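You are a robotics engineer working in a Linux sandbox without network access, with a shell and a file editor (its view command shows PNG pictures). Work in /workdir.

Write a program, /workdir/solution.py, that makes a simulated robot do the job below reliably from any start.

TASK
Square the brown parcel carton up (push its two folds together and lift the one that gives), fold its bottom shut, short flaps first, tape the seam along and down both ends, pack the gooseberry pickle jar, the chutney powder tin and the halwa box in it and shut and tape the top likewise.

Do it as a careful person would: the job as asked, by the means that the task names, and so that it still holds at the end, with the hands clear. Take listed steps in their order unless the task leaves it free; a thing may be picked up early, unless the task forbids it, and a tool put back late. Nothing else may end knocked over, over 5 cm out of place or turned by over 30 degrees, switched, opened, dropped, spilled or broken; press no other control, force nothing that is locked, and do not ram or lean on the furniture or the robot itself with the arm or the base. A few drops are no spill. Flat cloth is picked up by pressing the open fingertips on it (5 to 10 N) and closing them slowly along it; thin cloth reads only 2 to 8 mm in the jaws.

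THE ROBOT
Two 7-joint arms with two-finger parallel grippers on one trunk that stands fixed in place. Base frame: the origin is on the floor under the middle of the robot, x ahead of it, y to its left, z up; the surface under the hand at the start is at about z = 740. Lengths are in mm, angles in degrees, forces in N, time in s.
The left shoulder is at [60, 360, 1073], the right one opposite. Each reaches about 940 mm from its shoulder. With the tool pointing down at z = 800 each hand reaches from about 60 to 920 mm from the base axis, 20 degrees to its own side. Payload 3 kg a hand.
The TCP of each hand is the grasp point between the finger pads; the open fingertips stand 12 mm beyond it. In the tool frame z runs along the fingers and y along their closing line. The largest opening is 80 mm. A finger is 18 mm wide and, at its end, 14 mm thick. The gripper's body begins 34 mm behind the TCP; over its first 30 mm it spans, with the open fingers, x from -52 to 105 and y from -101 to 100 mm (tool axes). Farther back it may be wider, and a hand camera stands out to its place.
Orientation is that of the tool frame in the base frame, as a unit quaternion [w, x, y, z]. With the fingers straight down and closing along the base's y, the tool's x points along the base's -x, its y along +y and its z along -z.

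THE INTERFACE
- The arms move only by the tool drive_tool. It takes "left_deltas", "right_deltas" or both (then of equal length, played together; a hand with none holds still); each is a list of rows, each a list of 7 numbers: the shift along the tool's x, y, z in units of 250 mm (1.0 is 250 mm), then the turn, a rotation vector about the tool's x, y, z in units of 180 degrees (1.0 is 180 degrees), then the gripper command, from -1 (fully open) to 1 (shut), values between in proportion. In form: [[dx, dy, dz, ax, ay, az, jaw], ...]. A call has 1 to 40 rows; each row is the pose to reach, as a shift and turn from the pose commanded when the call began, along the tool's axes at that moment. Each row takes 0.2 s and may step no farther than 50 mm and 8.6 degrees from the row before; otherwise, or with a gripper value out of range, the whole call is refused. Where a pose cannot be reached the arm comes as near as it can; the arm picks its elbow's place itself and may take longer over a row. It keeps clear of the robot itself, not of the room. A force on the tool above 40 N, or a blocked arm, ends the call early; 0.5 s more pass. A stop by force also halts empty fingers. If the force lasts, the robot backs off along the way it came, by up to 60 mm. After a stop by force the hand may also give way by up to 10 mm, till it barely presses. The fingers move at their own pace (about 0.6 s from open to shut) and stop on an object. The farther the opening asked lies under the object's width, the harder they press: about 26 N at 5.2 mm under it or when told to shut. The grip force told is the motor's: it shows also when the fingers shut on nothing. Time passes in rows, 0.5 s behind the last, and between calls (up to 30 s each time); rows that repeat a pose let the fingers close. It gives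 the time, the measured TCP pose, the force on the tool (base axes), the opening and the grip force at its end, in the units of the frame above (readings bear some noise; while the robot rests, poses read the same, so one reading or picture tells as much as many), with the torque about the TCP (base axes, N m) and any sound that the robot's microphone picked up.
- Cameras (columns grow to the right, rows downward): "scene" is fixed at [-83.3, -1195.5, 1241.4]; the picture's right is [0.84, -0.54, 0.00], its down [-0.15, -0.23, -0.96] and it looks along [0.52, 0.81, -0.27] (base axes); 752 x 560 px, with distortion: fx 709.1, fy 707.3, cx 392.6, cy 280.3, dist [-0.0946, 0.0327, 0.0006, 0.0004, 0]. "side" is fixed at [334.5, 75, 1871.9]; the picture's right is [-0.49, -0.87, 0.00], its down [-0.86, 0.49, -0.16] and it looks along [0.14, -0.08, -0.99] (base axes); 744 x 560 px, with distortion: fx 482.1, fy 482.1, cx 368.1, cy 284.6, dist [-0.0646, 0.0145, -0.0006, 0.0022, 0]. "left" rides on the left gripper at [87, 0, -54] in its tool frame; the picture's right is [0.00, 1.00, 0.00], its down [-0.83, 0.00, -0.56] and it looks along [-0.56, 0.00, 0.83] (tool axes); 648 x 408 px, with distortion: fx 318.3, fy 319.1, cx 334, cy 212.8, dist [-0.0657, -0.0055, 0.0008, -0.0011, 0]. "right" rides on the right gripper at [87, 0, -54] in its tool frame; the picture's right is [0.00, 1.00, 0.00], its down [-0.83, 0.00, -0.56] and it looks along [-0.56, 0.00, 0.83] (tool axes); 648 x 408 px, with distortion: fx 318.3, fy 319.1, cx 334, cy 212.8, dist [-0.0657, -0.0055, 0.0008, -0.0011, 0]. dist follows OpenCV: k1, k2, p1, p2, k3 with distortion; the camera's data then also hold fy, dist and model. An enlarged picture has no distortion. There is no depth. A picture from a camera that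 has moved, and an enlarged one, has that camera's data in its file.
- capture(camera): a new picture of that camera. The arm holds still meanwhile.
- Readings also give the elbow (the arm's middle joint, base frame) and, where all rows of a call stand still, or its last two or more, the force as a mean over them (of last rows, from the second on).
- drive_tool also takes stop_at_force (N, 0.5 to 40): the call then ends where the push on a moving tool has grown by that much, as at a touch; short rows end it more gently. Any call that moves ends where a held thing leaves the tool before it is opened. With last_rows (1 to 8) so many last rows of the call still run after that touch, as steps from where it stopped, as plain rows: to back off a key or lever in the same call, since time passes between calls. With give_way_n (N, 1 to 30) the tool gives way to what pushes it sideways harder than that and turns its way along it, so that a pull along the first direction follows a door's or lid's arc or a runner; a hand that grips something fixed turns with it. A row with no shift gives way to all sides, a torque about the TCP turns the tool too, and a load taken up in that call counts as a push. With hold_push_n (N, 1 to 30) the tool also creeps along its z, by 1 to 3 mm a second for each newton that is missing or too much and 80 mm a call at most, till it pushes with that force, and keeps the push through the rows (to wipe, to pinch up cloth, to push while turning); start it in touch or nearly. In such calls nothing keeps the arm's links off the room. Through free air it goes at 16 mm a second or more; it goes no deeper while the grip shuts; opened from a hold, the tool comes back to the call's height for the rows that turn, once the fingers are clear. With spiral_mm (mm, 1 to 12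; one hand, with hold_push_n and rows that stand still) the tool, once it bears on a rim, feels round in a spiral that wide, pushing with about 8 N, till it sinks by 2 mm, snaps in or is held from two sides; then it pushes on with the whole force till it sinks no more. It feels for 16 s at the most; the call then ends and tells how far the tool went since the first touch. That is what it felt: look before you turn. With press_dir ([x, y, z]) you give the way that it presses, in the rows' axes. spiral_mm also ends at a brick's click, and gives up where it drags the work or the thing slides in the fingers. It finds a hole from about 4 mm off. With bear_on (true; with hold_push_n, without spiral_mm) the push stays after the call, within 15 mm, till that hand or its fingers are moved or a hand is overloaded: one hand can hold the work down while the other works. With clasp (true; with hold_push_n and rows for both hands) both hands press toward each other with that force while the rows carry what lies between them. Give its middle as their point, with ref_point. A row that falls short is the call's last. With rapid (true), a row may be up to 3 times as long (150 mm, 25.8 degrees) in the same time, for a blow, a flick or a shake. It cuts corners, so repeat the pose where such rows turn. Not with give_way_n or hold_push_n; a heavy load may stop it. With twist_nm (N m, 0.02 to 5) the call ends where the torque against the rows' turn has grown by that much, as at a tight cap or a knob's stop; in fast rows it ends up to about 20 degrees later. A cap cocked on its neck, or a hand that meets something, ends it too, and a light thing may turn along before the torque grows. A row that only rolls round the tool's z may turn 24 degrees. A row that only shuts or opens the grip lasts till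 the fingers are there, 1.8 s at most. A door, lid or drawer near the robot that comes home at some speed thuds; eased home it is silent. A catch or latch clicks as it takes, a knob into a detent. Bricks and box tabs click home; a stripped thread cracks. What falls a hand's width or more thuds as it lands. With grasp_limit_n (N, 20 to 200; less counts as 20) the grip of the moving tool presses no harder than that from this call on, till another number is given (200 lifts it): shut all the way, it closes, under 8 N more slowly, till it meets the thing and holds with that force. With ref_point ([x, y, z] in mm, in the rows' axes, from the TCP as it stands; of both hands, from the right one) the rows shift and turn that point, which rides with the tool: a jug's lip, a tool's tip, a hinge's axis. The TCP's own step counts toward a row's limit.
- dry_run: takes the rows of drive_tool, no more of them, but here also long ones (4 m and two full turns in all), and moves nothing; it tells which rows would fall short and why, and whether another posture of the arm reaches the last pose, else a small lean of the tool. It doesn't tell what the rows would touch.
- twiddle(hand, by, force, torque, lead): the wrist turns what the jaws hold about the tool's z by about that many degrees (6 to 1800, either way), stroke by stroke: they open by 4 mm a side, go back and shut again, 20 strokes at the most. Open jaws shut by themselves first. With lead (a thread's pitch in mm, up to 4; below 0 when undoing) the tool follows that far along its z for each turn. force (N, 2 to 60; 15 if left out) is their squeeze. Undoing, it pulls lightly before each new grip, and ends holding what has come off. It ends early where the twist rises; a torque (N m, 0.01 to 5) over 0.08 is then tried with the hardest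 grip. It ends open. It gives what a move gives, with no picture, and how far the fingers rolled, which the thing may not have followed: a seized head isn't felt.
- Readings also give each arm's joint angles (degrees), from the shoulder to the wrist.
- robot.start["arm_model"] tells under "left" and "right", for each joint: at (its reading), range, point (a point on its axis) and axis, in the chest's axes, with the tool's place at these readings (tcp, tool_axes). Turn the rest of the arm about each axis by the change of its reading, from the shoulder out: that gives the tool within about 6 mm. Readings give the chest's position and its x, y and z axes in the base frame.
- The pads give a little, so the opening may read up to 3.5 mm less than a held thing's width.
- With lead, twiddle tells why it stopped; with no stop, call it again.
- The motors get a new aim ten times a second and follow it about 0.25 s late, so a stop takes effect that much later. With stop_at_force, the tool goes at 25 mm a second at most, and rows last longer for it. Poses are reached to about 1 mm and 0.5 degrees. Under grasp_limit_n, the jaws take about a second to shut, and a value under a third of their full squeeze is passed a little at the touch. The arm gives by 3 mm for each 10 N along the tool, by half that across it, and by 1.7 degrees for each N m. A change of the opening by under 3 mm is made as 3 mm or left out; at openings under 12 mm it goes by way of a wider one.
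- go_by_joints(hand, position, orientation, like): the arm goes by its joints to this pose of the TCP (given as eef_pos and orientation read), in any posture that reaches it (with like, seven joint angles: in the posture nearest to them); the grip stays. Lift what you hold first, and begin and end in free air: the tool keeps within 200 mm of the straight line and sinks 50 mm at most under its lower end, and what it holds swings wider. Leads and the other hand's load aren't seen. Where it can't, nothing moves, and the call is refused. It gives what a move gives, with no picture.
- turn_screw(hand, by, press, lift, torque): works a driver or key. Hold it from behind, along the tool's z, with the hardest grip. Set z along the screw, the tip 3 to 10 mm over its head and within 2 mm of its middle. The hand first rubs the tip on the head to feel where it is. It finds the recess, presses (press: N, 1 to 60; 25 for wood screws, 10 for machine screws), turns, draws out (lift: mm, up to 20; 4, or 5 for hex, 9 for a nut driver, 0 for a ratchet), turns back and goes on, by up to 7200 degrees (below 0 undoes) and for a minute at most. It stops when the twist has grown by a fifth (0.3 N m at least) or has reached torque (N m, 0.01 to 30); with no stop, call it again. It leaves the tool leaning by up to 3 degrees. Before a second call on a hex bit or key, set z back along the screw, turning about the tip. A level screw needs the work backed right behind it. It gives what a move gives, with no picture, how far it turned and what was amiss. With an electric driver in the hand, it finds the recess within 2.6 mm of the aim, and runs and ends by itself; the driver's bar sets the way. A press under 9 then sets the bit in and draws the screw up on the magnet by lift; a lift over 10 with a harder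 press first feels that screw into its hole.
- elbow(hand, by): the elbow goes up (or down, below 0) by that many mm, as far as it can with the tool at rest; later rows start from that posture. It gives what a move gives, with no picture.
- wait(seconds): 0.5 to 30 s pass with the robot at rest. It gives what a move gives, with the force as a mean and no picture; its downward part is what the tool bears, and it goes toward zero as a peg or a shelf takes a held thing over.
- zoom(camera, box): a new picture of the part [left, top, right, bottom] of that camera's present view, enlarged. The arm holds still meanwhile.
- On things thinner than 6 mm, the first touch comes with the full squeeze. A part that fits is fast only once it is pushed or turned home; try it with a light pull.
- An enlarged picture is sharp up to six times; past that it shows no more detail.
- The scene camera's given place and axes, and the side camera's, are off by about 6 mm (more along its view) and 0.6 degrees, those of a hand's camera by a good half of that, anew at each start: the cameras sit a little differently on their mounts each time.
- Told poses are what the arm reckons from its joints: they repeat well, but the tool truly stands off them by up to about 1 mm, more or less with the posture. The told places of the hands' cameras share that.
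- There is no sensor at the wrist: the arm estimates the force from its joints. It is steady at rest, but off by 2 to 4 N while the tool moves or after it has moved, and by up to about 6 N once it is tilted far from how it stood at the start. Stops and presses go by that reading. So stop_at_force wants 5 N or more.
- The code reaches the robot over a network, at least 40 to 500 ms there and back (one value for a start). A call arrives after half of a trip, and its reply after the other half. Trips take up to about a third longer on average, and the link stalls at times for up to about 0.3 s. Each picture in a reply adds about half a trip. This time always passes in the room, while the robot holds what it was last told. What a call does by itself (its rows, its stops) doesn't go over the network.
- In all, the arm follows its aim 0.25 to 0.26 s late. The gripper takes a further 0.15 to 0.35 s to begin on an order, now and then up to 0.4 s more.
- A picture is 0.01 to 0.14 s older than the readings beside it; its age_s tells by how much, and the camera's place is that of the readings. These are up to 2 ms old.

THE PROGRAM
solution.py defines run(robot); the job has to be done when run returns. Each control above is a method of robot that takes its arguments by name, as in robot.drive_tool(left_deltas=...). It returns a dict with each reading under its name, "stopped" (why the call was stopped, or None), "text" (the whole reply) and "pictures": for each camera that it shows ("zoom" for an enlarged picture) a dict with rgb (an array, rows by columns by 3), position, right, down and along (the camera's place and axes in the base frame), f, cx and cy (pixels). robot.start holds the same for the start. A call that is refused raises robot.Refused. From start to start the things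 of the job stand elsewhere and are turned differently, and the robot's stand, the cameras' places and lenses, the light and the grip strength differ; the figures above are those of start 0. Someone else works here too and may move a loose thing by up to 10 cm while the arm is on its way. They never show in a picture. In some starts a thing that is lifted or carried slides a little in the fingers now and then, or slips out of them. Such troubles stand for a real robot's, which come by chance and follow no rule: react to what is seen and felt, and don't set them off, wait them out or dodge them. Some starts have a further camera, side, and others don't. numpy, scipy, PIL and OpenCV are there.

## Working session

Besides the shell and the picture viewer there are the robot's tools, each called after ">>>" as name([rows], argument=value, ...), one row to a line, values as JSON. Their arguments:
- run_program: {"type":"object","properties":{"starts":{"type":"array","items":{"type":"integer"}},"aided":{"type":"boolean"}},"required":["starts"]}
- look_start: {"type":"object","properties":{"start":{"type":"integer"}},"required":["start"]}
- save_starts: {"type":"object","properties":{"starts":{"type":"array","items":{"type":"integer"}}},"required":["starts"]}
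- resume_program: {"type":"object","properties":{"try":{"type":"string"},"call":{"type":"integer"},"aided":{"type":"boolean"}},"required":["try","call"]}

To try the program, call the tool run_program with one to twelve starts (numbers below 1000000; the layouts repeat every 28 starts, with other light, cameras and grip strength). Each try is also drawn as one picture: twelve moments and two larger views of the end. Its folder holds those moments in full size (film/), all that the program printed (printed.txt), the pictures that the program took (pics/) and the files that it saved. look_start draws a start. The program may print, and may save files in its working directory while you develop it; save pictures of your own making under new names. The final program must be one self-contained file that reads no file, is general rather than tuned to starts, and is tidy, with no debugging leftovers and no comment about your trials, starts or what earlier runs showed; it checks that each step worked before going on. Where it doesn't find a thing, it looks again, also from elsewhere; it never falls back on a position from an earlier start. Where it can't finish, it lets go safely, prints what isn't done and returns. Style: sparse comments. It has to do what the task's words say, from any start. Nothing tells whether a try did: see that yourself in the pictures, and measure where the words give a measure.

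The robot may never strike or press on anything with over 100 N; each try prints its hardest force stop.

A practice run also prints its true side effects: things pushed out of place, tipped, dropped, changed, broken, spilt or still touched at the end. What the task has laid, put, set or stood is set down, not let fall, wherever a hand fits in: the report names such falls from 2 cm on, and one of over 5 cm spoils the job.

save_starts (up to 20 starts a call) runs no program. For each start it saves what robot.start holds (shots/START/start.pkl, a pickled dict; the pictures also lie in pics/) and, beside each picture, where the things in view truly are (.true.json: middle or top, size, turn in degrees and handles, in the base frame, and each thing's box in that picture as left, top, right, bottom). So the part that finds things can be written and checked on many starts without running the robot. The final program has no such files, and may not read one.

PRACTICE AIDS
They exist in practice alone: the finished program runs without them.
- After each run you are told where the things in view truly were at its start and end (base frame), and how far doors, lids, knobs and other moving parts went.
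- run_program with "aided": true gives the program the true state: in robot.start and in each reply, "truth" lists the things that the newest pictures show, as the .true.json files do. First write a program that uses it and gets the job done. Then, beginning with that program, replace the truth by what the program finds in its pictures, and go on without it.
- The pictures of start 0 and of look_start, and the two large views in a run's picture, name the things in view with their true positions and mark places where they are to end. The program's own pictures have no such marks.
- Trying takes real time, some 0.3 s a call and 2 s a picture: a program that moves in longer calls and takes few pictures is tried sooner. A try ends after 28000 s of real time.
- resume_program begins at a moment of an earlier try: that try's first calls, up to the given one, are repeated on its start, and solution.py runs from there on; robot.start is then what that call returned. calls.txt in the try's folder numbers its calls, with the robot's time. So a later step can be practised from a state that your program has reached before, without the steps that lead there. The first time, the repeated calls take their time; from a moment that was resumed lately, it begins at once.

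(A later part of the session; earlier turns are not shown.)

```bash
cd /workdir; cat p/40_eyes.py; cat dev/mk.sh dev/m_full.py dev/build.py
```

```text
# ---------------------------------------------------------------- vision

def chroma(rgb):
    red, green, blue = np.moveaxis(np.log(rgb + 4.0), -1, 0)
    return blue - red, green - (red + blue) / 2


def opened(mask, size):
    return cv2.morphologyEx(mask.astype(np.uint8), cv2.MORPH_OPEN, np.ones((size, size), np.uint8)) > 0


class View:
    """One picture of a hand's camera. Colours are told by how they differ from the table's."""

    def __init__(self, hand, picture, mount):
        self.hand, self.rgb = hand, picture['rgb'].astype(np.float32)
        self.told = np.array(picture['position'], float), np.column_stack([picture[k] for k in ('right', 'down', 'along')])
        self.lens = np.array([[picture['f'], 0, picture['cx']], [0, picture.get('fy', picture['f']), picture['cy']], [0, 0, 1]])
        self.distortion = np.array(picture.get('dist', np.zeros(5)), float)
        self.remount(mount)
        smooth = cv2.GaussianBlur(self.rgb, (0, 0), 0.8)
        cool, green = chroma(smooth)
        light = smooth.mean(-1)
        table = (cool > 0.1) & (cool < 0.6) & (green > 0.02) & (light > 50)
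        if table.mean() > 0.02:
            cool, green = cool - np.median(cool[table]), green - np.median(green[table])
        else:
            cool, green = cool - 0.27, green - 0.06
        warm = (cool < -0.6) & (green > -0.1) & (light > 22)
        self.masks = {'table': (cool > -0.16) & (cool < 0.3) & (green > -0.05) & (green < 0.1) & (light > 25),
                      'blue': (cool > 0.4) & (light > 25), 'card': warm & (green < 0.26),
                      'orange': warm & (cool < -1.1) & (green < 0.2), 'yellow': warm & (green > 0.22)}

    def remount(self, mount):
        """Correct the told place of the camera by a shift and a turn in its own axes."""
        self.origin = self.told[0] + self.told[1] @ mount[:3]
        self.axes = self.told[1] @ cv2.Rodrigues(np.radians(mount[3:]))[0]

    def pixels(self, points):
        local = (points - self.origin) @ self.axes
        depth = np.maximum(local[..., 2], 1e-3)
        x, y = np.clip(local[..., 0] / depth, -1.4, 1.4), np.clip(local[..., 1] / depth, -1.4, 1.4)
        (k1, k2, p1, p2), r = self.distortion[:4], x * x + y * y
        gain = 1 + k1 * r + k2 * r * r
        x, y = x * gain + 2 * p1 * x * y + p2 * (r + 2 * x * x), y * gain + p1 * (r + 2 * y * y) + 2 * p2 * x * y
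        return np.stack([x * self.lens[0, 0] + self.lens[0, 2], y * self.lens[1, 1] + self.lens[1, 2]], -1)

    def sights(self, pixels):
        """Directions of the pixels in the camera's axes."""
        if not len(pixels):
            return np.empty((0, 3))
        flat = cv2.undistortPoints(np.array(pixels, float)[:, None], self.lens, self.distortion)[:, 0]
        sights = np.column_stack([flat, np.ones(len(flat))])
        return sights / np.linalg.norm(sights, axis=1, keepdims=True)

    @staticmethod
    def read(image, pixels):
        """Values of the image at the pixels; NaN outside it."""
        where = np.moveaxis(pixels[..., ::-1], -1, 0)
        if image.ndim == 3:
            return np.stack([View.read(image[..., i], pixels) for i in range(3)], -1)
        return map_coordinates(image.astype(np.float32), where, order=1, cval=np.nan)

    def share(self, colour, points):
        return self.read(self.masks[colour], self.pixels(points))

    def card_edge(self):
        """Pixels, to a fraction, where card borders on the table."""
        card, table = (self.masks[colour].astype(np.float32) for colour in ('card', 'table'))
        field = cv2.GaussianBlur(card - table, (0, 0), 1.5)
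        inner = field > 0
        rows, columns = np.nonzero(inner & (cv2.erode(inner.astype(np.uint8), np.eye(3, dtype=np.uint8) | 1) == 0))
        pixels = np.column_stack([columns, rows]).astype(float)
        inward = np.column_stack([g[rows, columns] for g in np.gradient(field)[::-1]])
        inward /= np.linalg.norm(inward, axis=1, keepdims=True) + 1e-9
        keep = (self.read(card, pixels + 2 * inward) > 0.9) & (self.read(table, pixels - 4 * inward) > 0.9)
        pixels, inward, offsets = pixels[keep], inward[keep], np.arange(-4, 2.1, 0.5)
        profile = self.read(self.rgb[..., 0] - self.rgb[..., 2], pixels[:, None] + offsets[:, None] * inward[:, None])
        level = np.clip((profile - profile[:, :1]) / (profile[:, -1:] - profile[:, :1] + 1e-6), 0, 1)
        return pixels + (offsets[-1] + 0.25 - 0.5 * level.sum(1))[:, None] * inward


def miss_distance(origin, rays, panels):
    """By how much each ray passes the nearest panel; negative where it meets one."""
    middles, axes, halves = panels
    along = np.einsum('rk,pak->rpa', rays, axes)
    start = np.einsum('pk,pak->pa', origin - middles, axes)
    a, b = np.roll(along, 1, 2), np.roll(along, 2, 2)
    apart = abs(np.roll(start, 1, 1) * b - np.roll(start, 2, 1) * a) - np.roll(halves, 1, 1) * abs(b) - np.roll(halves, 2, 1) * abs(a)
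    return (apart / (np.hypot(a, b) + 1e-9)).max(2).min(1)


def set_out(points, places):
    """The points of a thing at each of the places (x, y, yaw)."""
    c, s = np.cos(np.radians(places[:, 2:])), np.sin(np.radians(places[:, 2:]))
    x, y, z = points[:, 0], points[:, 1], points[:, 2]
    return np.stack([places[:, :1] + c * x - s * y, places[:, 1:2] + s * x + c * y, np.broadcast_to(TABLE + z, (len(places), len(z)))], -1)


def places_about(spot, reach, step, yaws):
    offsets = np.arange(-(reach // step), reach // step + 1) * step
    return np.array([(spot.c[0] + x, spot.c[1] + y, yaw) for x in offsets for y in offsets for yaw in yaws], float)


def likeness(views, colour, inside, outside, places):
    """How well the colour covers the points inside, and spares those outside, with the thing at each place."""
    scores = np.full((len(views), len(places)), np.nan)
    for score, view in zip(scores, views):
        middle = view.share(colour, set_out(inside[::len(inside) // 4], places))
        score[np.isfinite(middle).all(1)] = 0
        likely = np.nansum(middle, 1) > 1
        covered, spilt = (view.share(colour, set_out(points, places[likely])) for points in (inside, outside))
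        score[likely] = np.where(np.isfinite(covered).mean(1) > 0.7, np.nan_to_num(covered, nan=0.5).mean(1)
                                 - np.nan_to_num(spilt).sum(1) / max(1, len(outside)), np.nan)
    return np.nansum(scores, 0) / np.maximum(np.isfinite(scores).sum(0), min(2, len(views)) * 0.65)


def match(views, colour, rim, z, places):
    """Scores of the places for a coloured top face with this rim."""
    inside, outside = (np.vstack([rim[:, :3] + rim[:, 3:] * d for d in ds]) + UP * z for ds in ((-4, -11), (9,)))
    return likeness(views, colour, inside, outside, places)


def trace(views, rim, spot, z):
    """Fit the rim at height z to the colour edges beside it. Returns the place and the share of edges that agree."""
    state = V(*spot.c[:2], spot.yaw)

    def posed(state):
        turn = rot(UP, state[2])
        return rim[:, :3] @ turn.T + V(state[0], state[1], TABLE + z), rim[:, 3:] @ turn.T

    def misses(state):
        points, normals = posed(state)
        out = []
        for view, chosen, rays in edges:
            hits = view.origin + rays * ((points[chosen, 2] - view.origin[2]) / rays[:, 2])[:, None]
            out.append(((hits - points[chosen]) * normals[chosen]).sum(1))
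        return np.concatenate(out + [(state - first) * V(0.01, 0.01, 0.02)])

    first = state
    for reach in (8, 5, 3):
        points, normals = posed(state)
        offsets, edges = np.arange(-reach, reach + 0.1, 0.25), []
        for view in views:
            pixels = view.pixels(points[:, None] + offsets[:, None] * normals[:, None])
            change = gaussian_filter1d(view.read(view.rgb, pixels), 3, axis=1, order=1, mode='nearest')
            strength = np.linalg.norm(change, axis=2) * (1 - 0.4 * (offsets / reach) ** 2)
            facing = ((view.origin - points) * normals).sum(1) / (view.origin[2] - points[:, 2])
            chosen = np.flatnonzero(np.isfinite(strength).all(1) & (facing < 0.1))
            edges.append((view, chosen, view.sights(pixels[chosen, strength[chosen].argmax(1)]) @ view.axes.T))
        state = least_squares(misses, state, loss='cauchy', f_scale=0.8).x
    left = abs(misses(state)[:-3])
    return Spot(*state), float((left < 1.5).sum() / max(len(left), 0.4 * len(rim)))


class Eyes:
    def __init__(self, rig, ground):
        self.rig, self.ground = rig, ground
        self.mounts = {h: np.zeros(6) for h in HANDS}

    def take(self, hands=HANDS):
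        self.rig.send('wait', seconds=0.5)
        return [View(h, self.rig.robot.capture(camera=h)['pictures'][h], self.mounts[h]) for h in hands]

    @staticmethod
    def seek_carton(views, guess, reach, turn):
        """The guess, moved to where card best covers it."""
        middles, axes, halves = dataclasses.replace(guess, spot=Spot(0, 0, 0)).panels()
        inside = np.vstack([middles + (axes[:, 0] * (halves[:, :1] - 4) * a + axes[:, 1] * (halves[:, 1:2] - 4) * b)
                            for a, b in ((0, 0), (-1, -1), (-1, 1), (1, -1), (1, 1), (0, -1), (0, 1))]) - TABLE * UP
        spot = guess.spot
        for step, turn_step in ((20, 8), (6, 2)):
            places = places_about(spot, reach, step, spot.yaw + np.arange(-(turn // turn_step), turn // turn_step + 1) * turn_step)
            away = np.linalg.norm(places - V(*guess.spot.c[:2], guess.spot.yaw), axis=1)
            spot, reach, turn = Spot(*places[np.argmax(likeness(views, 'card', inside, inside[:0], places) - 5e-5 * away)]), 18, 6
        return dataclasses.replace(guess, spot=spot)

    def fit_carton(self, views, guess, slack, calibrate=False):
        """Fit the carton's silhouette; slack is how far angle, short and long may be off. Also returns the share that agrees."""
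        data = []
        for view in views:
            rows, columns = np.nonzero(cv2.erode(view.masks['table'].astype(np.uint8), np.ones((5, 5), np.uint8))[::7, ::7])
            edge, bare = view.sights(view.card_edge()[::2]), view.sights(7 * np.column_stack([columns, rows]))
            data.append([sights[miss_distance(view.origin, sights @ view.axes.T, guess.panels()) < near]
                         for sights, near in ((edge, 45), (bare, 25))])
        first = np.r_[guess.spot.c[:2], guess.spot.yaw, guess.angle, guess.short, guess.long, np.zeros(12 * calibrate)]
        spread = np.r_[100, 100, 30, slack, np.tile([2.5, 2.5, 2.5, 0.25, 0.25, 0.25], 2 * calibrate)]

        def carton(state):
            return dataclasses.replace(guess, spot=Spot(*state[:3]), angle=state[3], short=state[4], long=state[5])

        def misses(state):
            panels, edges, bare = carton(state).panels(), [], []
            for view, sights in zip(views, data):
                if calibrate:
                    view.remount(state[6:].reshape(2, 6)[HANDS.index(view.hand)])
                edges.append(miss_distance(view.origin, sights[0] @ view.axes.T, panels))
                bare.append(np.minimum(miss_distance(view.origin, sights[1] @ view.axes.T, panels), 0))
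            return np.concatenate(edges), np.concatenate(bare)

        def costs(state, scale):
            miss = np.concatenate(misses(state))
            return np.r_[scale * np.sign(miss) * np.sqrt(np.log1p((miss / scale) ** 2)), 4 * (state - first) / spread]

        state = first
        for scale in (6, 1.5):
            state = least_squares(costs, state, args=(scale,), x_scale=np.minimum(spread, 2), diff_step=None, max_nfev=15).x
        edges, bare = misses(state)
        if calibrate:
            self.mounts = dict(zip(HANDS, state[6:].reshape(2, 6)))
        good, bad = (abs(edges) < 3).sum(), 3 * (bare < -4).sum() + ((abs(edges) > 3) & (edges < 12)).sum()
        return carton(state), float(good / max(good + bad, 60))

    def carton(self, views, guesses, slack=(15, 20, 20)):
        """The carton as seen, starting from the guess that suits best; or None."""
        fits = []
        for seeking, guess in itertools.product((False, True), guesses):
            fits.append(self.fit_carton(views, self.seek_carton(views, guess, 140, 48) if seeking else guess, slack))
            if fits[-1][1] > 0.87:
                break
        found, agreeing = max(fits, key=lambda fit: fit[1])
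        return found if agreeing > 0.7 else None

    @staticmethod
    def seam_taped(views, carton):
        """Whether the whole seam is more orange than the card beside it."""
        points = np.array([[carton.spot.at(s, n, carton.hinge + 6) for n in (-14, -8, 8, 14, -50, -40, 40, 50)] for s in range(-92, 93, 8)])
        cool = np.array([chroma(view.read(view.rgb, view.pixels(points)))[0] for view in views])
        contrast = np.nan_to_num(cool[..., 4:].mean(-1) - cool[..., :4].mean(-1)).max(0)
        print('seam', contrast.min().round(2), np.median(contrast).round(2))  #dev
        return contrast.min() > 0.2

    @staticmethod
    def gun(views, about, reach, yaws, least):
        places = places_about(about, reach, 8, yaws)
        inside = GUN_RIM[:, :3] - 7 * GUN_RIM[:, 3:]
        scores = likeness(views, 'blue', inside, inside[:0], places) * likeness(views, 'card', GUN_ROLL, inside[:0], places)
        spot, agreeing = trace(views, GUN_RIM, Spot(*places[scores.argmax()]), 0)
        print('gun', scores.max(), agreeing)  #dev
        return spot if scores.max() > least and agreeing > 0.6 else None

    @staticmethod
    def hold(view, pose):
        """How the gun sits in the hand at this pose, from the outline of its handle; or None."""
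        def misses(state):
            roller, axes = Hold(*state).place(pose)
            handle = (roller + axes @ V(-233.5, 33, 0))[None], axes.T[None], V(57, 5.3, 8)[None]
            return miss_distance(view.origin, rays, handle) - 6

        blue = opened(view.masks['blue'], 5).astype(np.uint8)
        rays = view.sights(np.argwhere(blue > cv2.erode(blue, None))[:, ::-1]) @ view.axes.T
        state = first = V(*dataclasses.astuple(Hold()))
        rays = rays[misses(first) < 25]
        for scale in (8, 3, 1):
            state = least_squares(lambda s: np.r_[misses(s), 0.3 * (s - first)], state, loss='cauchy', f_scale=scale).x
        print('hold', state, (abs(misses(state)) < 1.5).sum(), len(rays))  #dev
        if (abs(misses(state)) < 1.5).sum() < max(100, 0.45 * len(rays)):
            return None
        state[1] -= np.clip(state[1] - first[1], -3, 3)
        return Hold(*state)

    @staticmethod
    def item(views, name, about, reach, others=()):
        """The item near the spot about, or None; others are the spots of items that are not meant."""
        kind = KINDS[name]
        places = places_about(about, reach, 5, kind.yaws)
        for other in others:
            places = places[np.linalg.norm(places[:, :2] - other.c[:2], axis=1) > 35]
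        scores = match(views, kind.colour, kind.rim, kind.height + 6, places)
        best = np.argmax(scores - 0.15 / reach * np.linalg.norm(places[:, :2] - about.c[:2], axis=1))
        spot = trace(views, kind.rim, Spot(*places[best]), kind.height + 6)[0]
        beside = set_out(kind.rim[:, :3] + 6 * kind.rim[:, 3:], V(*spot.c[:2], spot.yaw)[None])[0]
        on_table = np.nan_to_num([view.share('table', beside) for view in views]).max(0).mean()
        top = kind.height + BOARD * (on_table < 0.45)
        spot, agreeing = trace(views, kind.rim, spot, top)
        print('item', name[:5], scores[best].round(2), round(agreeing, 2), on_table.round(2))  #dev
        return Item(spot, top) if scores[best] > 0.4 and agreeing > 0.5 else None

    @staticmethod
    def inside(views, name, spot):
        """Whether one of the views shows the item's top near this spot in the carton."""
        kind = KINDS[name]
        score = max(match([view], kind.colour, kind.rim, kind.height + FLOOR, places_about(spot, 20, 5, kind.yaws)).max() for view in views)
        print('inside', name[:5], score)  #dev
        return score > 0.5

    def items(self, views):
        """All items that can be found. The jar's lid is the brighter of the two."""
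        found = {}
        for name in KINDS:
            item = self.item(views, name, Spot(600, 160, 0), 300, [other.spot for other in found.values()])
            if item:
                found[name] = item
        if JAR in found and TIN in found:
            def brightness(item):
                lid = disc(16)[:, :3] + item.spot.at(0, 0, item.top)
                return np.nanmedian([view.read(view.rgb[..., 1], view.pixels(lid)) for view in views])

            found[TIN], found[JAR] = sorted((found[JAR], found[TIN]), key=brightness)
        return found

    def map_table(self, views, carton, gun, items):
        """Enter the table's edges and whatever else stands on it in the map."""
        ground, points = self.ground, self.ground.points()
        free = opened(np.any([view.share('table', points) > 0.9 for view in views], 0), 4)
        flat = ground.fill([rectangle(carton.spot, (-112, 252), (-133, 133))])
        labels = cv2.connectedComponents((free | flat).astype(np.uint8))[1]
        free &= labels == labels[flat][0]
        ground.table = ground.distance(ground.fill([cv2.boxPoints(cv2.minAreaRect(points[free][:, :2].astype(np.float32)))]))
        ground.mark('gun', 58, gun_outlines(gun))
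        for name, item in items.items():
            ground.mark(name, item.top, [KINDS[name].outline(item.spot)])
        rest = opened((ground.table < -12) & ~free & ~flat & (ground.things['gun'][1] > 25), 4)
        tall = opened(rest & (np.min([ground.things[name][1] for name in items], 0) > 70), 9)
        ground.things['low'] = 8, ground.distance(rest)
        ground.things['tall'] = 130, ground.distance(tall)
        ground.things['high'] = 270, np.maximum(ground.distance(tall), 70 - ground.distance(free))
#!/bin/bash
# mk.sh last [verbose] [run-folder step] [experiment]
cd /workdir; python3 dev/build.py dev/m_full.py
R=None; [ -n "$3" ] && R="'/workdir/runs/$3/state$4.pkl'" && python3 -c "import pickle;print('call',pickle.load(open($R,'rb'))['n'])"
echo "LAST,VERBOSE,RESUME=$1,${2:-0},$R" >> solution.py
[ -n "$5" ] && cat $5 >> solution.py; python3 -c "compile(open('solution.py').read(),'s','exec')"

def freeze(o):
    if isinstance(o,dict): return {k:freeze(v) for k,v in o.items() if k!='pictures'}
    if isinstance(o,(list,tuple)): return type(o)(freeze(v) for v in o)
    if type(o).__name__ in ('Spot','Carton','Item','Arm','Ground','Hold'): return {'__c':type(o).__name__,'d':freeze(o.__dict__)}
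    return o
def thaw(o):
    if isinstance(o,dict) and '__c' in o: x=object.__new__(globals()[o['__c']]); x.__dict__.update(thaw(o['d'])); return x
    if isinstance(o,dict): return {k:thaw(v) for k,v in o.items()}
    if isinstance(o,(list,tuple)): return type(o)(thaw(v) for v in o)
    return o
QLOG=[]
class Proxy:
    def __init__(s,robot,n): s.r,s.n,s.start,s.Refused,s.T,s.t,s.shots=robot,n,robot.start,robot.Refused,{},0,[]; s.fresh={}
    def __getattr__(s,name):
        def f(**k):
            s.n+=1
            try: r=getattr(s.r,name)(**k)
            except s.Refused as e: print(f'   #{s.n} REFUSED {name}: {e}',k.get('hand',''),V(*k.get('like',[])).round(),V(*k.get('position',[])).round()); raise
            s.t=r.get('t',s.t)
            if name in('drive_tool','go_by_joints'): QLOG.append((name,k,{a:b for a,b in r.items() if 'joint a' in a or 'eef' in a or 'orient' in a or a=='stopped'}))
            if name=='dry_run':
                if 'short' in r['text']: print(f'   #{s.n} dry',r['text'][:330].replace('\n',' '))
                return r
            if name=='capture':
                t=tdict(r.get('truth') or [])
                for nm,x in t.items():
                    if nm in s.T and 'centre' in x and not nm.startswith('carton ') and nm!='carton':
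                        d=V(*x['centre'])-V(*s.T[nm]['centre'])
                        if np.linalg.norm(d)>8: print(f"   #{s.n} MOVED {nm[:10]} by{d} to{V(*x['centre'])} {x.get('foot_top_z')}")
                s.T.update(t); s.fresh.update(t)
                s.shots.append(dict(n=s.n,hand=k['camera'],pic=r['pictures'][k['camera']],truth=t))
            elif name!='wait':
                s.fresh={}
                heard=' '.join(l for l in r['text'].split('\n') if l.startswith('heard'))
                if r['stopped'] or heard and VERBOSE is not None or VERBOSE or name=='go_by_joints':
                    rows=len(k.get('left_deltas') or k.get('right_deltas') or [])
                    print(f"   #{s.n} t{s.t:.0f} {name[:5]} {k.get('hand','')} {rows} L{V(*r['left_ft_force'])} {r['left_grip_width']:.0f} R{V(*r['right_ft_force'])} {r['right_grip_width']:.0f} {heard} {(r['stopped'] or '')[:90]}"+(f" q{V(*r[k['hand']+'_joint angles']).round()}" if 'hand' in k else ''))
            return r
        return f
def derr(a,b): d=a.c-b.c; return f'({d@b.e:.1f},{d@b.n:.1f},{wrap(a.yaw-b.yaw):.1f})'
def spy(job,px):
    eyes=job.eyes; fit,gun,item=eyes.fit_carton,eyes.gun,eyes.item
    def fit2(views,guess,*a,**k):
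        c,q=fit(views,guess,*a,**k); o=f'  #{px.n} fit {cs(c)} q{q:.2f} from{derr(guess.spot,c.spot)}'
        try: t=true_carton(px.fresh,guess); o+=f' err{derr(c.spot,t.spot)} true th{t.angle:.0f} {"up" if t.standing else "ly"} {flaps(px.fresh)}'
        except Exception as e: pass
        px.shots[-1].setdefault('fits',[]).append(freeze((guess,c,q,len(views),dict(eyes.mounts)))); print(o); return c,q
    def gun2(*a,**k):
        g=gun(*a,**k); x=px.fresh.get('blue tape gun')
        print(f'  #{px.n} gun',g and sp(g),x and g and derr(g,Spot(*x['centre'][:2],x['yaw']))); return g
    def item2(views,name,*a,**k):
        i=item(views,name,*a,**k); x=px.fresh.get(name)
        print(f'  #{px.n} {name[:5]}',i and (sp(i.spot),i.top),x and i and (derr(i.spot,Spot(*x['centre'][:2],x['yaw'])),x['foot_top_z'][1]-740)); return i
    eyes.fit_carton,eyes.gun,eyes.item=fit2,gun2,item2
def run(robot):
    first=0; px=Proxy(robot,0); t0=time.time()
    if RESUME:
        st=pickle.load(open(RESUME,'rb')); first=st['step']; px.n=st['n']; px.start=dict(st['start'],**{k:v for k,v in robot.start.items() if k not in('arm_model',)})
    job=Job(px)
    if RESUME:
        d=thaw(st['job']); job.ground.__dict__.update(d.pop('ground').__dict__); job.__dict__.update(d); job.rig.__dict__.update(thaw(st['rig'])); job.eyes.mounts=st['mounts']
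    spy(job,px)
    try:
        for i,(name,step,test) in enumerate(job.steps()):
            if i<first: continue
            pickle.dump(dict(step=i,n=px.n,start=freeze(px.start),mounts=job.eyes.mounts,job=freeze({k:v for k,v in job.__dict__.items() if k not in('rig','eyes','views')}),
                             rig=freeze({k:getattr(job.rig,k) for k in('aim','load')})),open(f'state{i}.pkl','wb'))
            if i>LAST: break
            print(f'== {i} {name} #{px.n} t{px.t:.0f} real{time.time()-t0:.0f}'); job.perform(step,test)
            if i==0: print('  work',sp(job.work))
    except Exception as e: print(traceback.format_exc()[-700:])
    print(f'== end #{px.n} t{px.t:.0f} real{time.time()-t0:.0f}')
    pickle.dump(px.shots,open('shots2.pkl','wb')); pickle.dump(QLOG,open('qlog.pkl','wb'))
def peek(job,tag='',cams=('side',)):
    px=job.rig.robot; px.fresh={}
    for c in cams: px.capture(camera=c)
    try: t=true_carton(px.fresh,job.carton); o=f'{derr(t.spot,job.carton.spot)} th{t.angle:.0f} {flaps(px.fresh)}'
    except Exception: o='?'
    print(f'  #{px.n} {tag} {o} L{job.rig.force("left")} {job.rig.opening("left"):.0f} R{job.rig.force("right")} {job.rig.opening("right"):.0f}')

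def true_hold(job):
    x=job.rig.robot.fresh.get('blue tape gun')
    if not x or not x.get('handles'): return None
    p,R=job.rig.pose('right'); c,h=R.T@(V(*x['centre'])-p),R.T@(V(*x['handles'][0])-p)
    d=c-h; tilt=math.degrees(math.atan2(d[2],-d[0])); H=Hold(tilt); g=H.tool@c
    H.along,H.above=g[0]+143.5,g[2]; H.y=(g[1],(H.tool@h)[1]); return H
def hs(H): return H and f'hold({H.tilt:.1f},{H.along:.1f},{H.above:.1f})'+(f' y{V(*H.y)}' if hasattr(H,'y') else '')
def loc(job,H):
    p,R=job.rig.pose('right'); b=job.carton.spot; d=p+R@H.tool.T@H.roller-b.c; return f'({d@b.e:.0f},{d@b.n:.0f},{d[2]-job.carton.hinge-6:.0f})'
def st(job,tag,cams=('right',)):
    b=job.carton.spot; rig=job.rig; px=rig.robot; T=V(*rig.reply['right_torque'])@b.n; w=rig.opening('right'); F={h:V(rig.force(h)@b.e,rig.force(h)@b.n,rig.force(h)[2]) for h in HANDS}; px.fresh={}
    for c in cams: px.capture(camera=c)
    try: t=true_carton(px.fresh,job.carton); o=f'{derr(t.spot,b)} {flaps({k:v for k,v in px.fresh.items() if ("back " in k or "front " in k) and ("top" in k)==job.carton.shut})}'
    except Exception: o=''
    H=true_hold(job); px.shots[-1]['hold']=freeze(H)
    print(f"  #{px.n} {tag} R{loc(job,H or Hold())} FR{F['right']} FL{F['left']} T{T:.2f} w{w:.1f} {hs(H)} {o} {rig.heard.replace('heard: ','')}"); rig.heard=''
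    return H
def keep(job,name,step):
    rig=job.rig
    pickle.dump(dict(step=step,n=rig.robot.n,start=freeze(rig.robot.start),mounts=job.eyes.mounts,job=freeze({k:v for k,v in job.__dict__.items() if k not in('rig','eyes','views')}),rig=freeze({k:getattr(rig,k) for k in('aim','load')})),open(f'state{name}.pkl','wb'))

def note(self,tag):
    if NOTES: h=self.rig.heard; st(self,f'{tag} {hs(self.hold)[4:]}'); self.rig.heard=h
NOTES=1
Job.note=note
import sys,glob,re
# build.py final | build.py main.py [skip-prefixes...]
files=sorted(glob.glob('/workdir/p/*.py'))
if sys.argv[1]=='final':
    src=''.join(open(f).read() for f in files); src=''.join(l for l in src.splitlines(True) if '#dev' not in l)
else:
    src=''.join(open(f).read() for f in files if not any('/'+k in f for k in sys.argv[2:]))+open('/workdir/dev/truth.py').read()+open(sys.argv[1]).read()
compile(src,'solution.py','exec'); open('/workdir/solution.py','w').write(src); print(len(src.splitlines()),'lines')
```

```bash
cd /workdir; tail -32 solution.py; ls runs/089_start30 runs/089_start30/pics | head -60; cat dev/sm.py
```

```text
def hs(H): return H and f'hold({H.tilt:.1f},{H.along:.1f},{H.above:.1f})'+(f' y{V(*H.y)}' if hasattr(H,'y') else '')
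def loc(job,H):
    p,R=job.rig.pose('right'); b=job.carton.spot; d=p+R@H.tool.T@H.roller-b.c; return f'({d@b.e:.0f},{d@b.n:.0f},{d[2]-job.carton.hinge-6:.0f})'
def st(job,tag,cams=('right',)):
    b=job.carton.spot; rig=job.rig; px=rig.robot; T=V(*rig.reply['right_torque'])@b.n; w=rig.opening('right'); F={h:V(rig.force(h)@b.e,rig.force(h)@b.n,rig.force(h)[2]) for h in HANDS}; px.fresh={}
    for c in cams: px.capture(camera=c)
    try: t=true_carton(px.fresh,job.carton); o=f'{derr(t.spot,b)} {flaps({k:v for k,v in px.fresh.items() if ("back " in k or "front " in k) and ("top" in k)==job.carton.shut})}'
    except Exception: o=''
    H=true_hold(job); px.shots[-1]['hold']=freeze(H)
    print(f"  #{px.n} {tag} R{loc(job,H or Hold())} FR{F['right']} FL{F['left']} T{T:.2f} w{w:.1f} {hs(H)} {o} {rig.heard.replace('heard: ','')}"); rig.heard=''
    return H
def keep(job,name,step):
    rig=job.rig
    pickle.dump(dict(step=step,n=rig.robot.n,start=freeze(rig.robot.start),mounts=job.eyes.mounts,job=freeze({k:v for k,v in job.__dict__.items() if k not in('rig','eyes','views')}),rig=freeze({k:getattr(rig,k) for k in('aim','load')})),open(f'state{name}.pkl','wb'))

def note(self,tag):
    if NOTES: h=self.rig.heard; st(self,f'{tag} {hs(self.hold)[4:]}'); self.rig.heard=h
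NOTES=1
Job.note=note
LAST,VERBOSE,RESUME=6,0,'/workdir/runs/088_start30/state6.pkl'
NOTES=0
def wall_key(box,top):
    return pair(lambda side:(box.at(side*215,0,top+130),frame(-UP*cosd(10)-side*box.e*sind(10),side*box.e)))
def tape(self):
    self.rig.aim={h:jaws(self.rig.pose(h),56) for h in HANDS}
    self.rig.enter([wall_key(self.carton.spot,174)],self.carton.spot); V_=self.eyes.take()
    self.look()
    raise Failed('x')
Job.tape=tape
_j=Job.perform
def perform(self,a,t): self.expect(long=90,short=90); self.look(); a()
Job.perform=perform
runs/089_start30:
calls.txt
film
film.png
log.txt
pics
printed.txt
qlog.pkl
shots2.pkl
solution.py
state6.pkl

runs/089_start30/pics:
155_right.json
155_right.png
159_left.json
159_left.png
160_right.json
160_right.png
165_left.json
165_left.png
166_right.json
166_right.png
170_left.json
170_left.png
171_right.json
171_right.png
import sys,glob,re
# sm.py run-number [starts] : short summary of logs
N=sys.argv[1]; only=sys.argv[2:]
for d in sorted(glob.glob(f'/workdir/runs/{N}_*'),key=lambda d:int(d.split('start')[1])):
    if only and d.split('start')[1] not in only: continue
    out=[]; steps=''
    try: L=open(d+'/log.txt').read().split('\n')
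    except OSError: L=open(d+'/printed.txt').read().split('\n')
    cur=''
    for l in L:
        l=l.strip(); o=None
        if l.startswith('=='):
            w=l.split(); cur=w[1]; steps+=f' {cur}{w[-3]}'+(f' {w[-2]} {w[-1]}' if cur=='end' else ''); continue
        if ' dry ' in l:
            o='dry '+';'.join(f"{m[0][0]}{m[1]}:{m[2][:14].replace('the arm would ','meet').replace('joint ','j')} {float(m[3]):.0f}/{float(m[4]):.0f}" for m in re.findall(r'(left|right) hand would fall short[^(]*\(row (\d+): (.*?); short by ([\d.]+) mm and ([\d.]+)',l))
        elif ' fit ' in l:
            q=float(re.search(r' q([\d.]+)',l)[1]); e=re.search(r'err\((.*?)\)',l); f=re.search(r'from\((.*?)\)',l)
            big=e and max(abs(float(x)) for x in e[1].split(','))>3.5; far=max(abs(float(x)) for x in f[1].split(','))>15
            if q<.85 or big or far and cur!='0': o=re.sub(r'fit \(.*?\) | true.*','',l)
        elif re.match(r'#\d+ (gun|halwa|goose|chutn)',l):
            e=re.findall(r'\(([-\d.]+),([-\d.]+),([-\d.]+)\)',l)
            if not e or cur!='0' and len(e)>1 and max(abs(float(x)) for x in e[1][:2])>2.5: o=l.replace('np.int64','')
        elif l.startswith('seam'): o=l
        elif l.startswith('inside'): o=l[:17] if float(l.split()[-1])<.7 else None
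        elif l.startswith(('item ','gun ')): pass
        elif l.startswith('hold'): o=l
        elif 'go_by' in l and 'REFUSED' not in l and 'stopped' not in l: pass
        elif ' drive ' in l:
            if 'as much as was asked' in l or 'stopped' not in l and 'thud' not in l and 'crack' not in l: continue
            o=re.sub(r' +',' ',l).replace('the force on the tool passed its limit','LIMIT').replace('stopped in ','')[:130]
        elif l.startswith('Interrupted: stopped'): pass
        elif l: o=l[:170]
        if o: out.append((cur,o))
    print('##',d.split('/')[-1],steps)
    last=None; line=''
    for c,o in out:
        if c!=last: line+=f'\n {c}: '; last=c
        else: line+=' | '
        line+=o
    print(line[1:][:2600])
```

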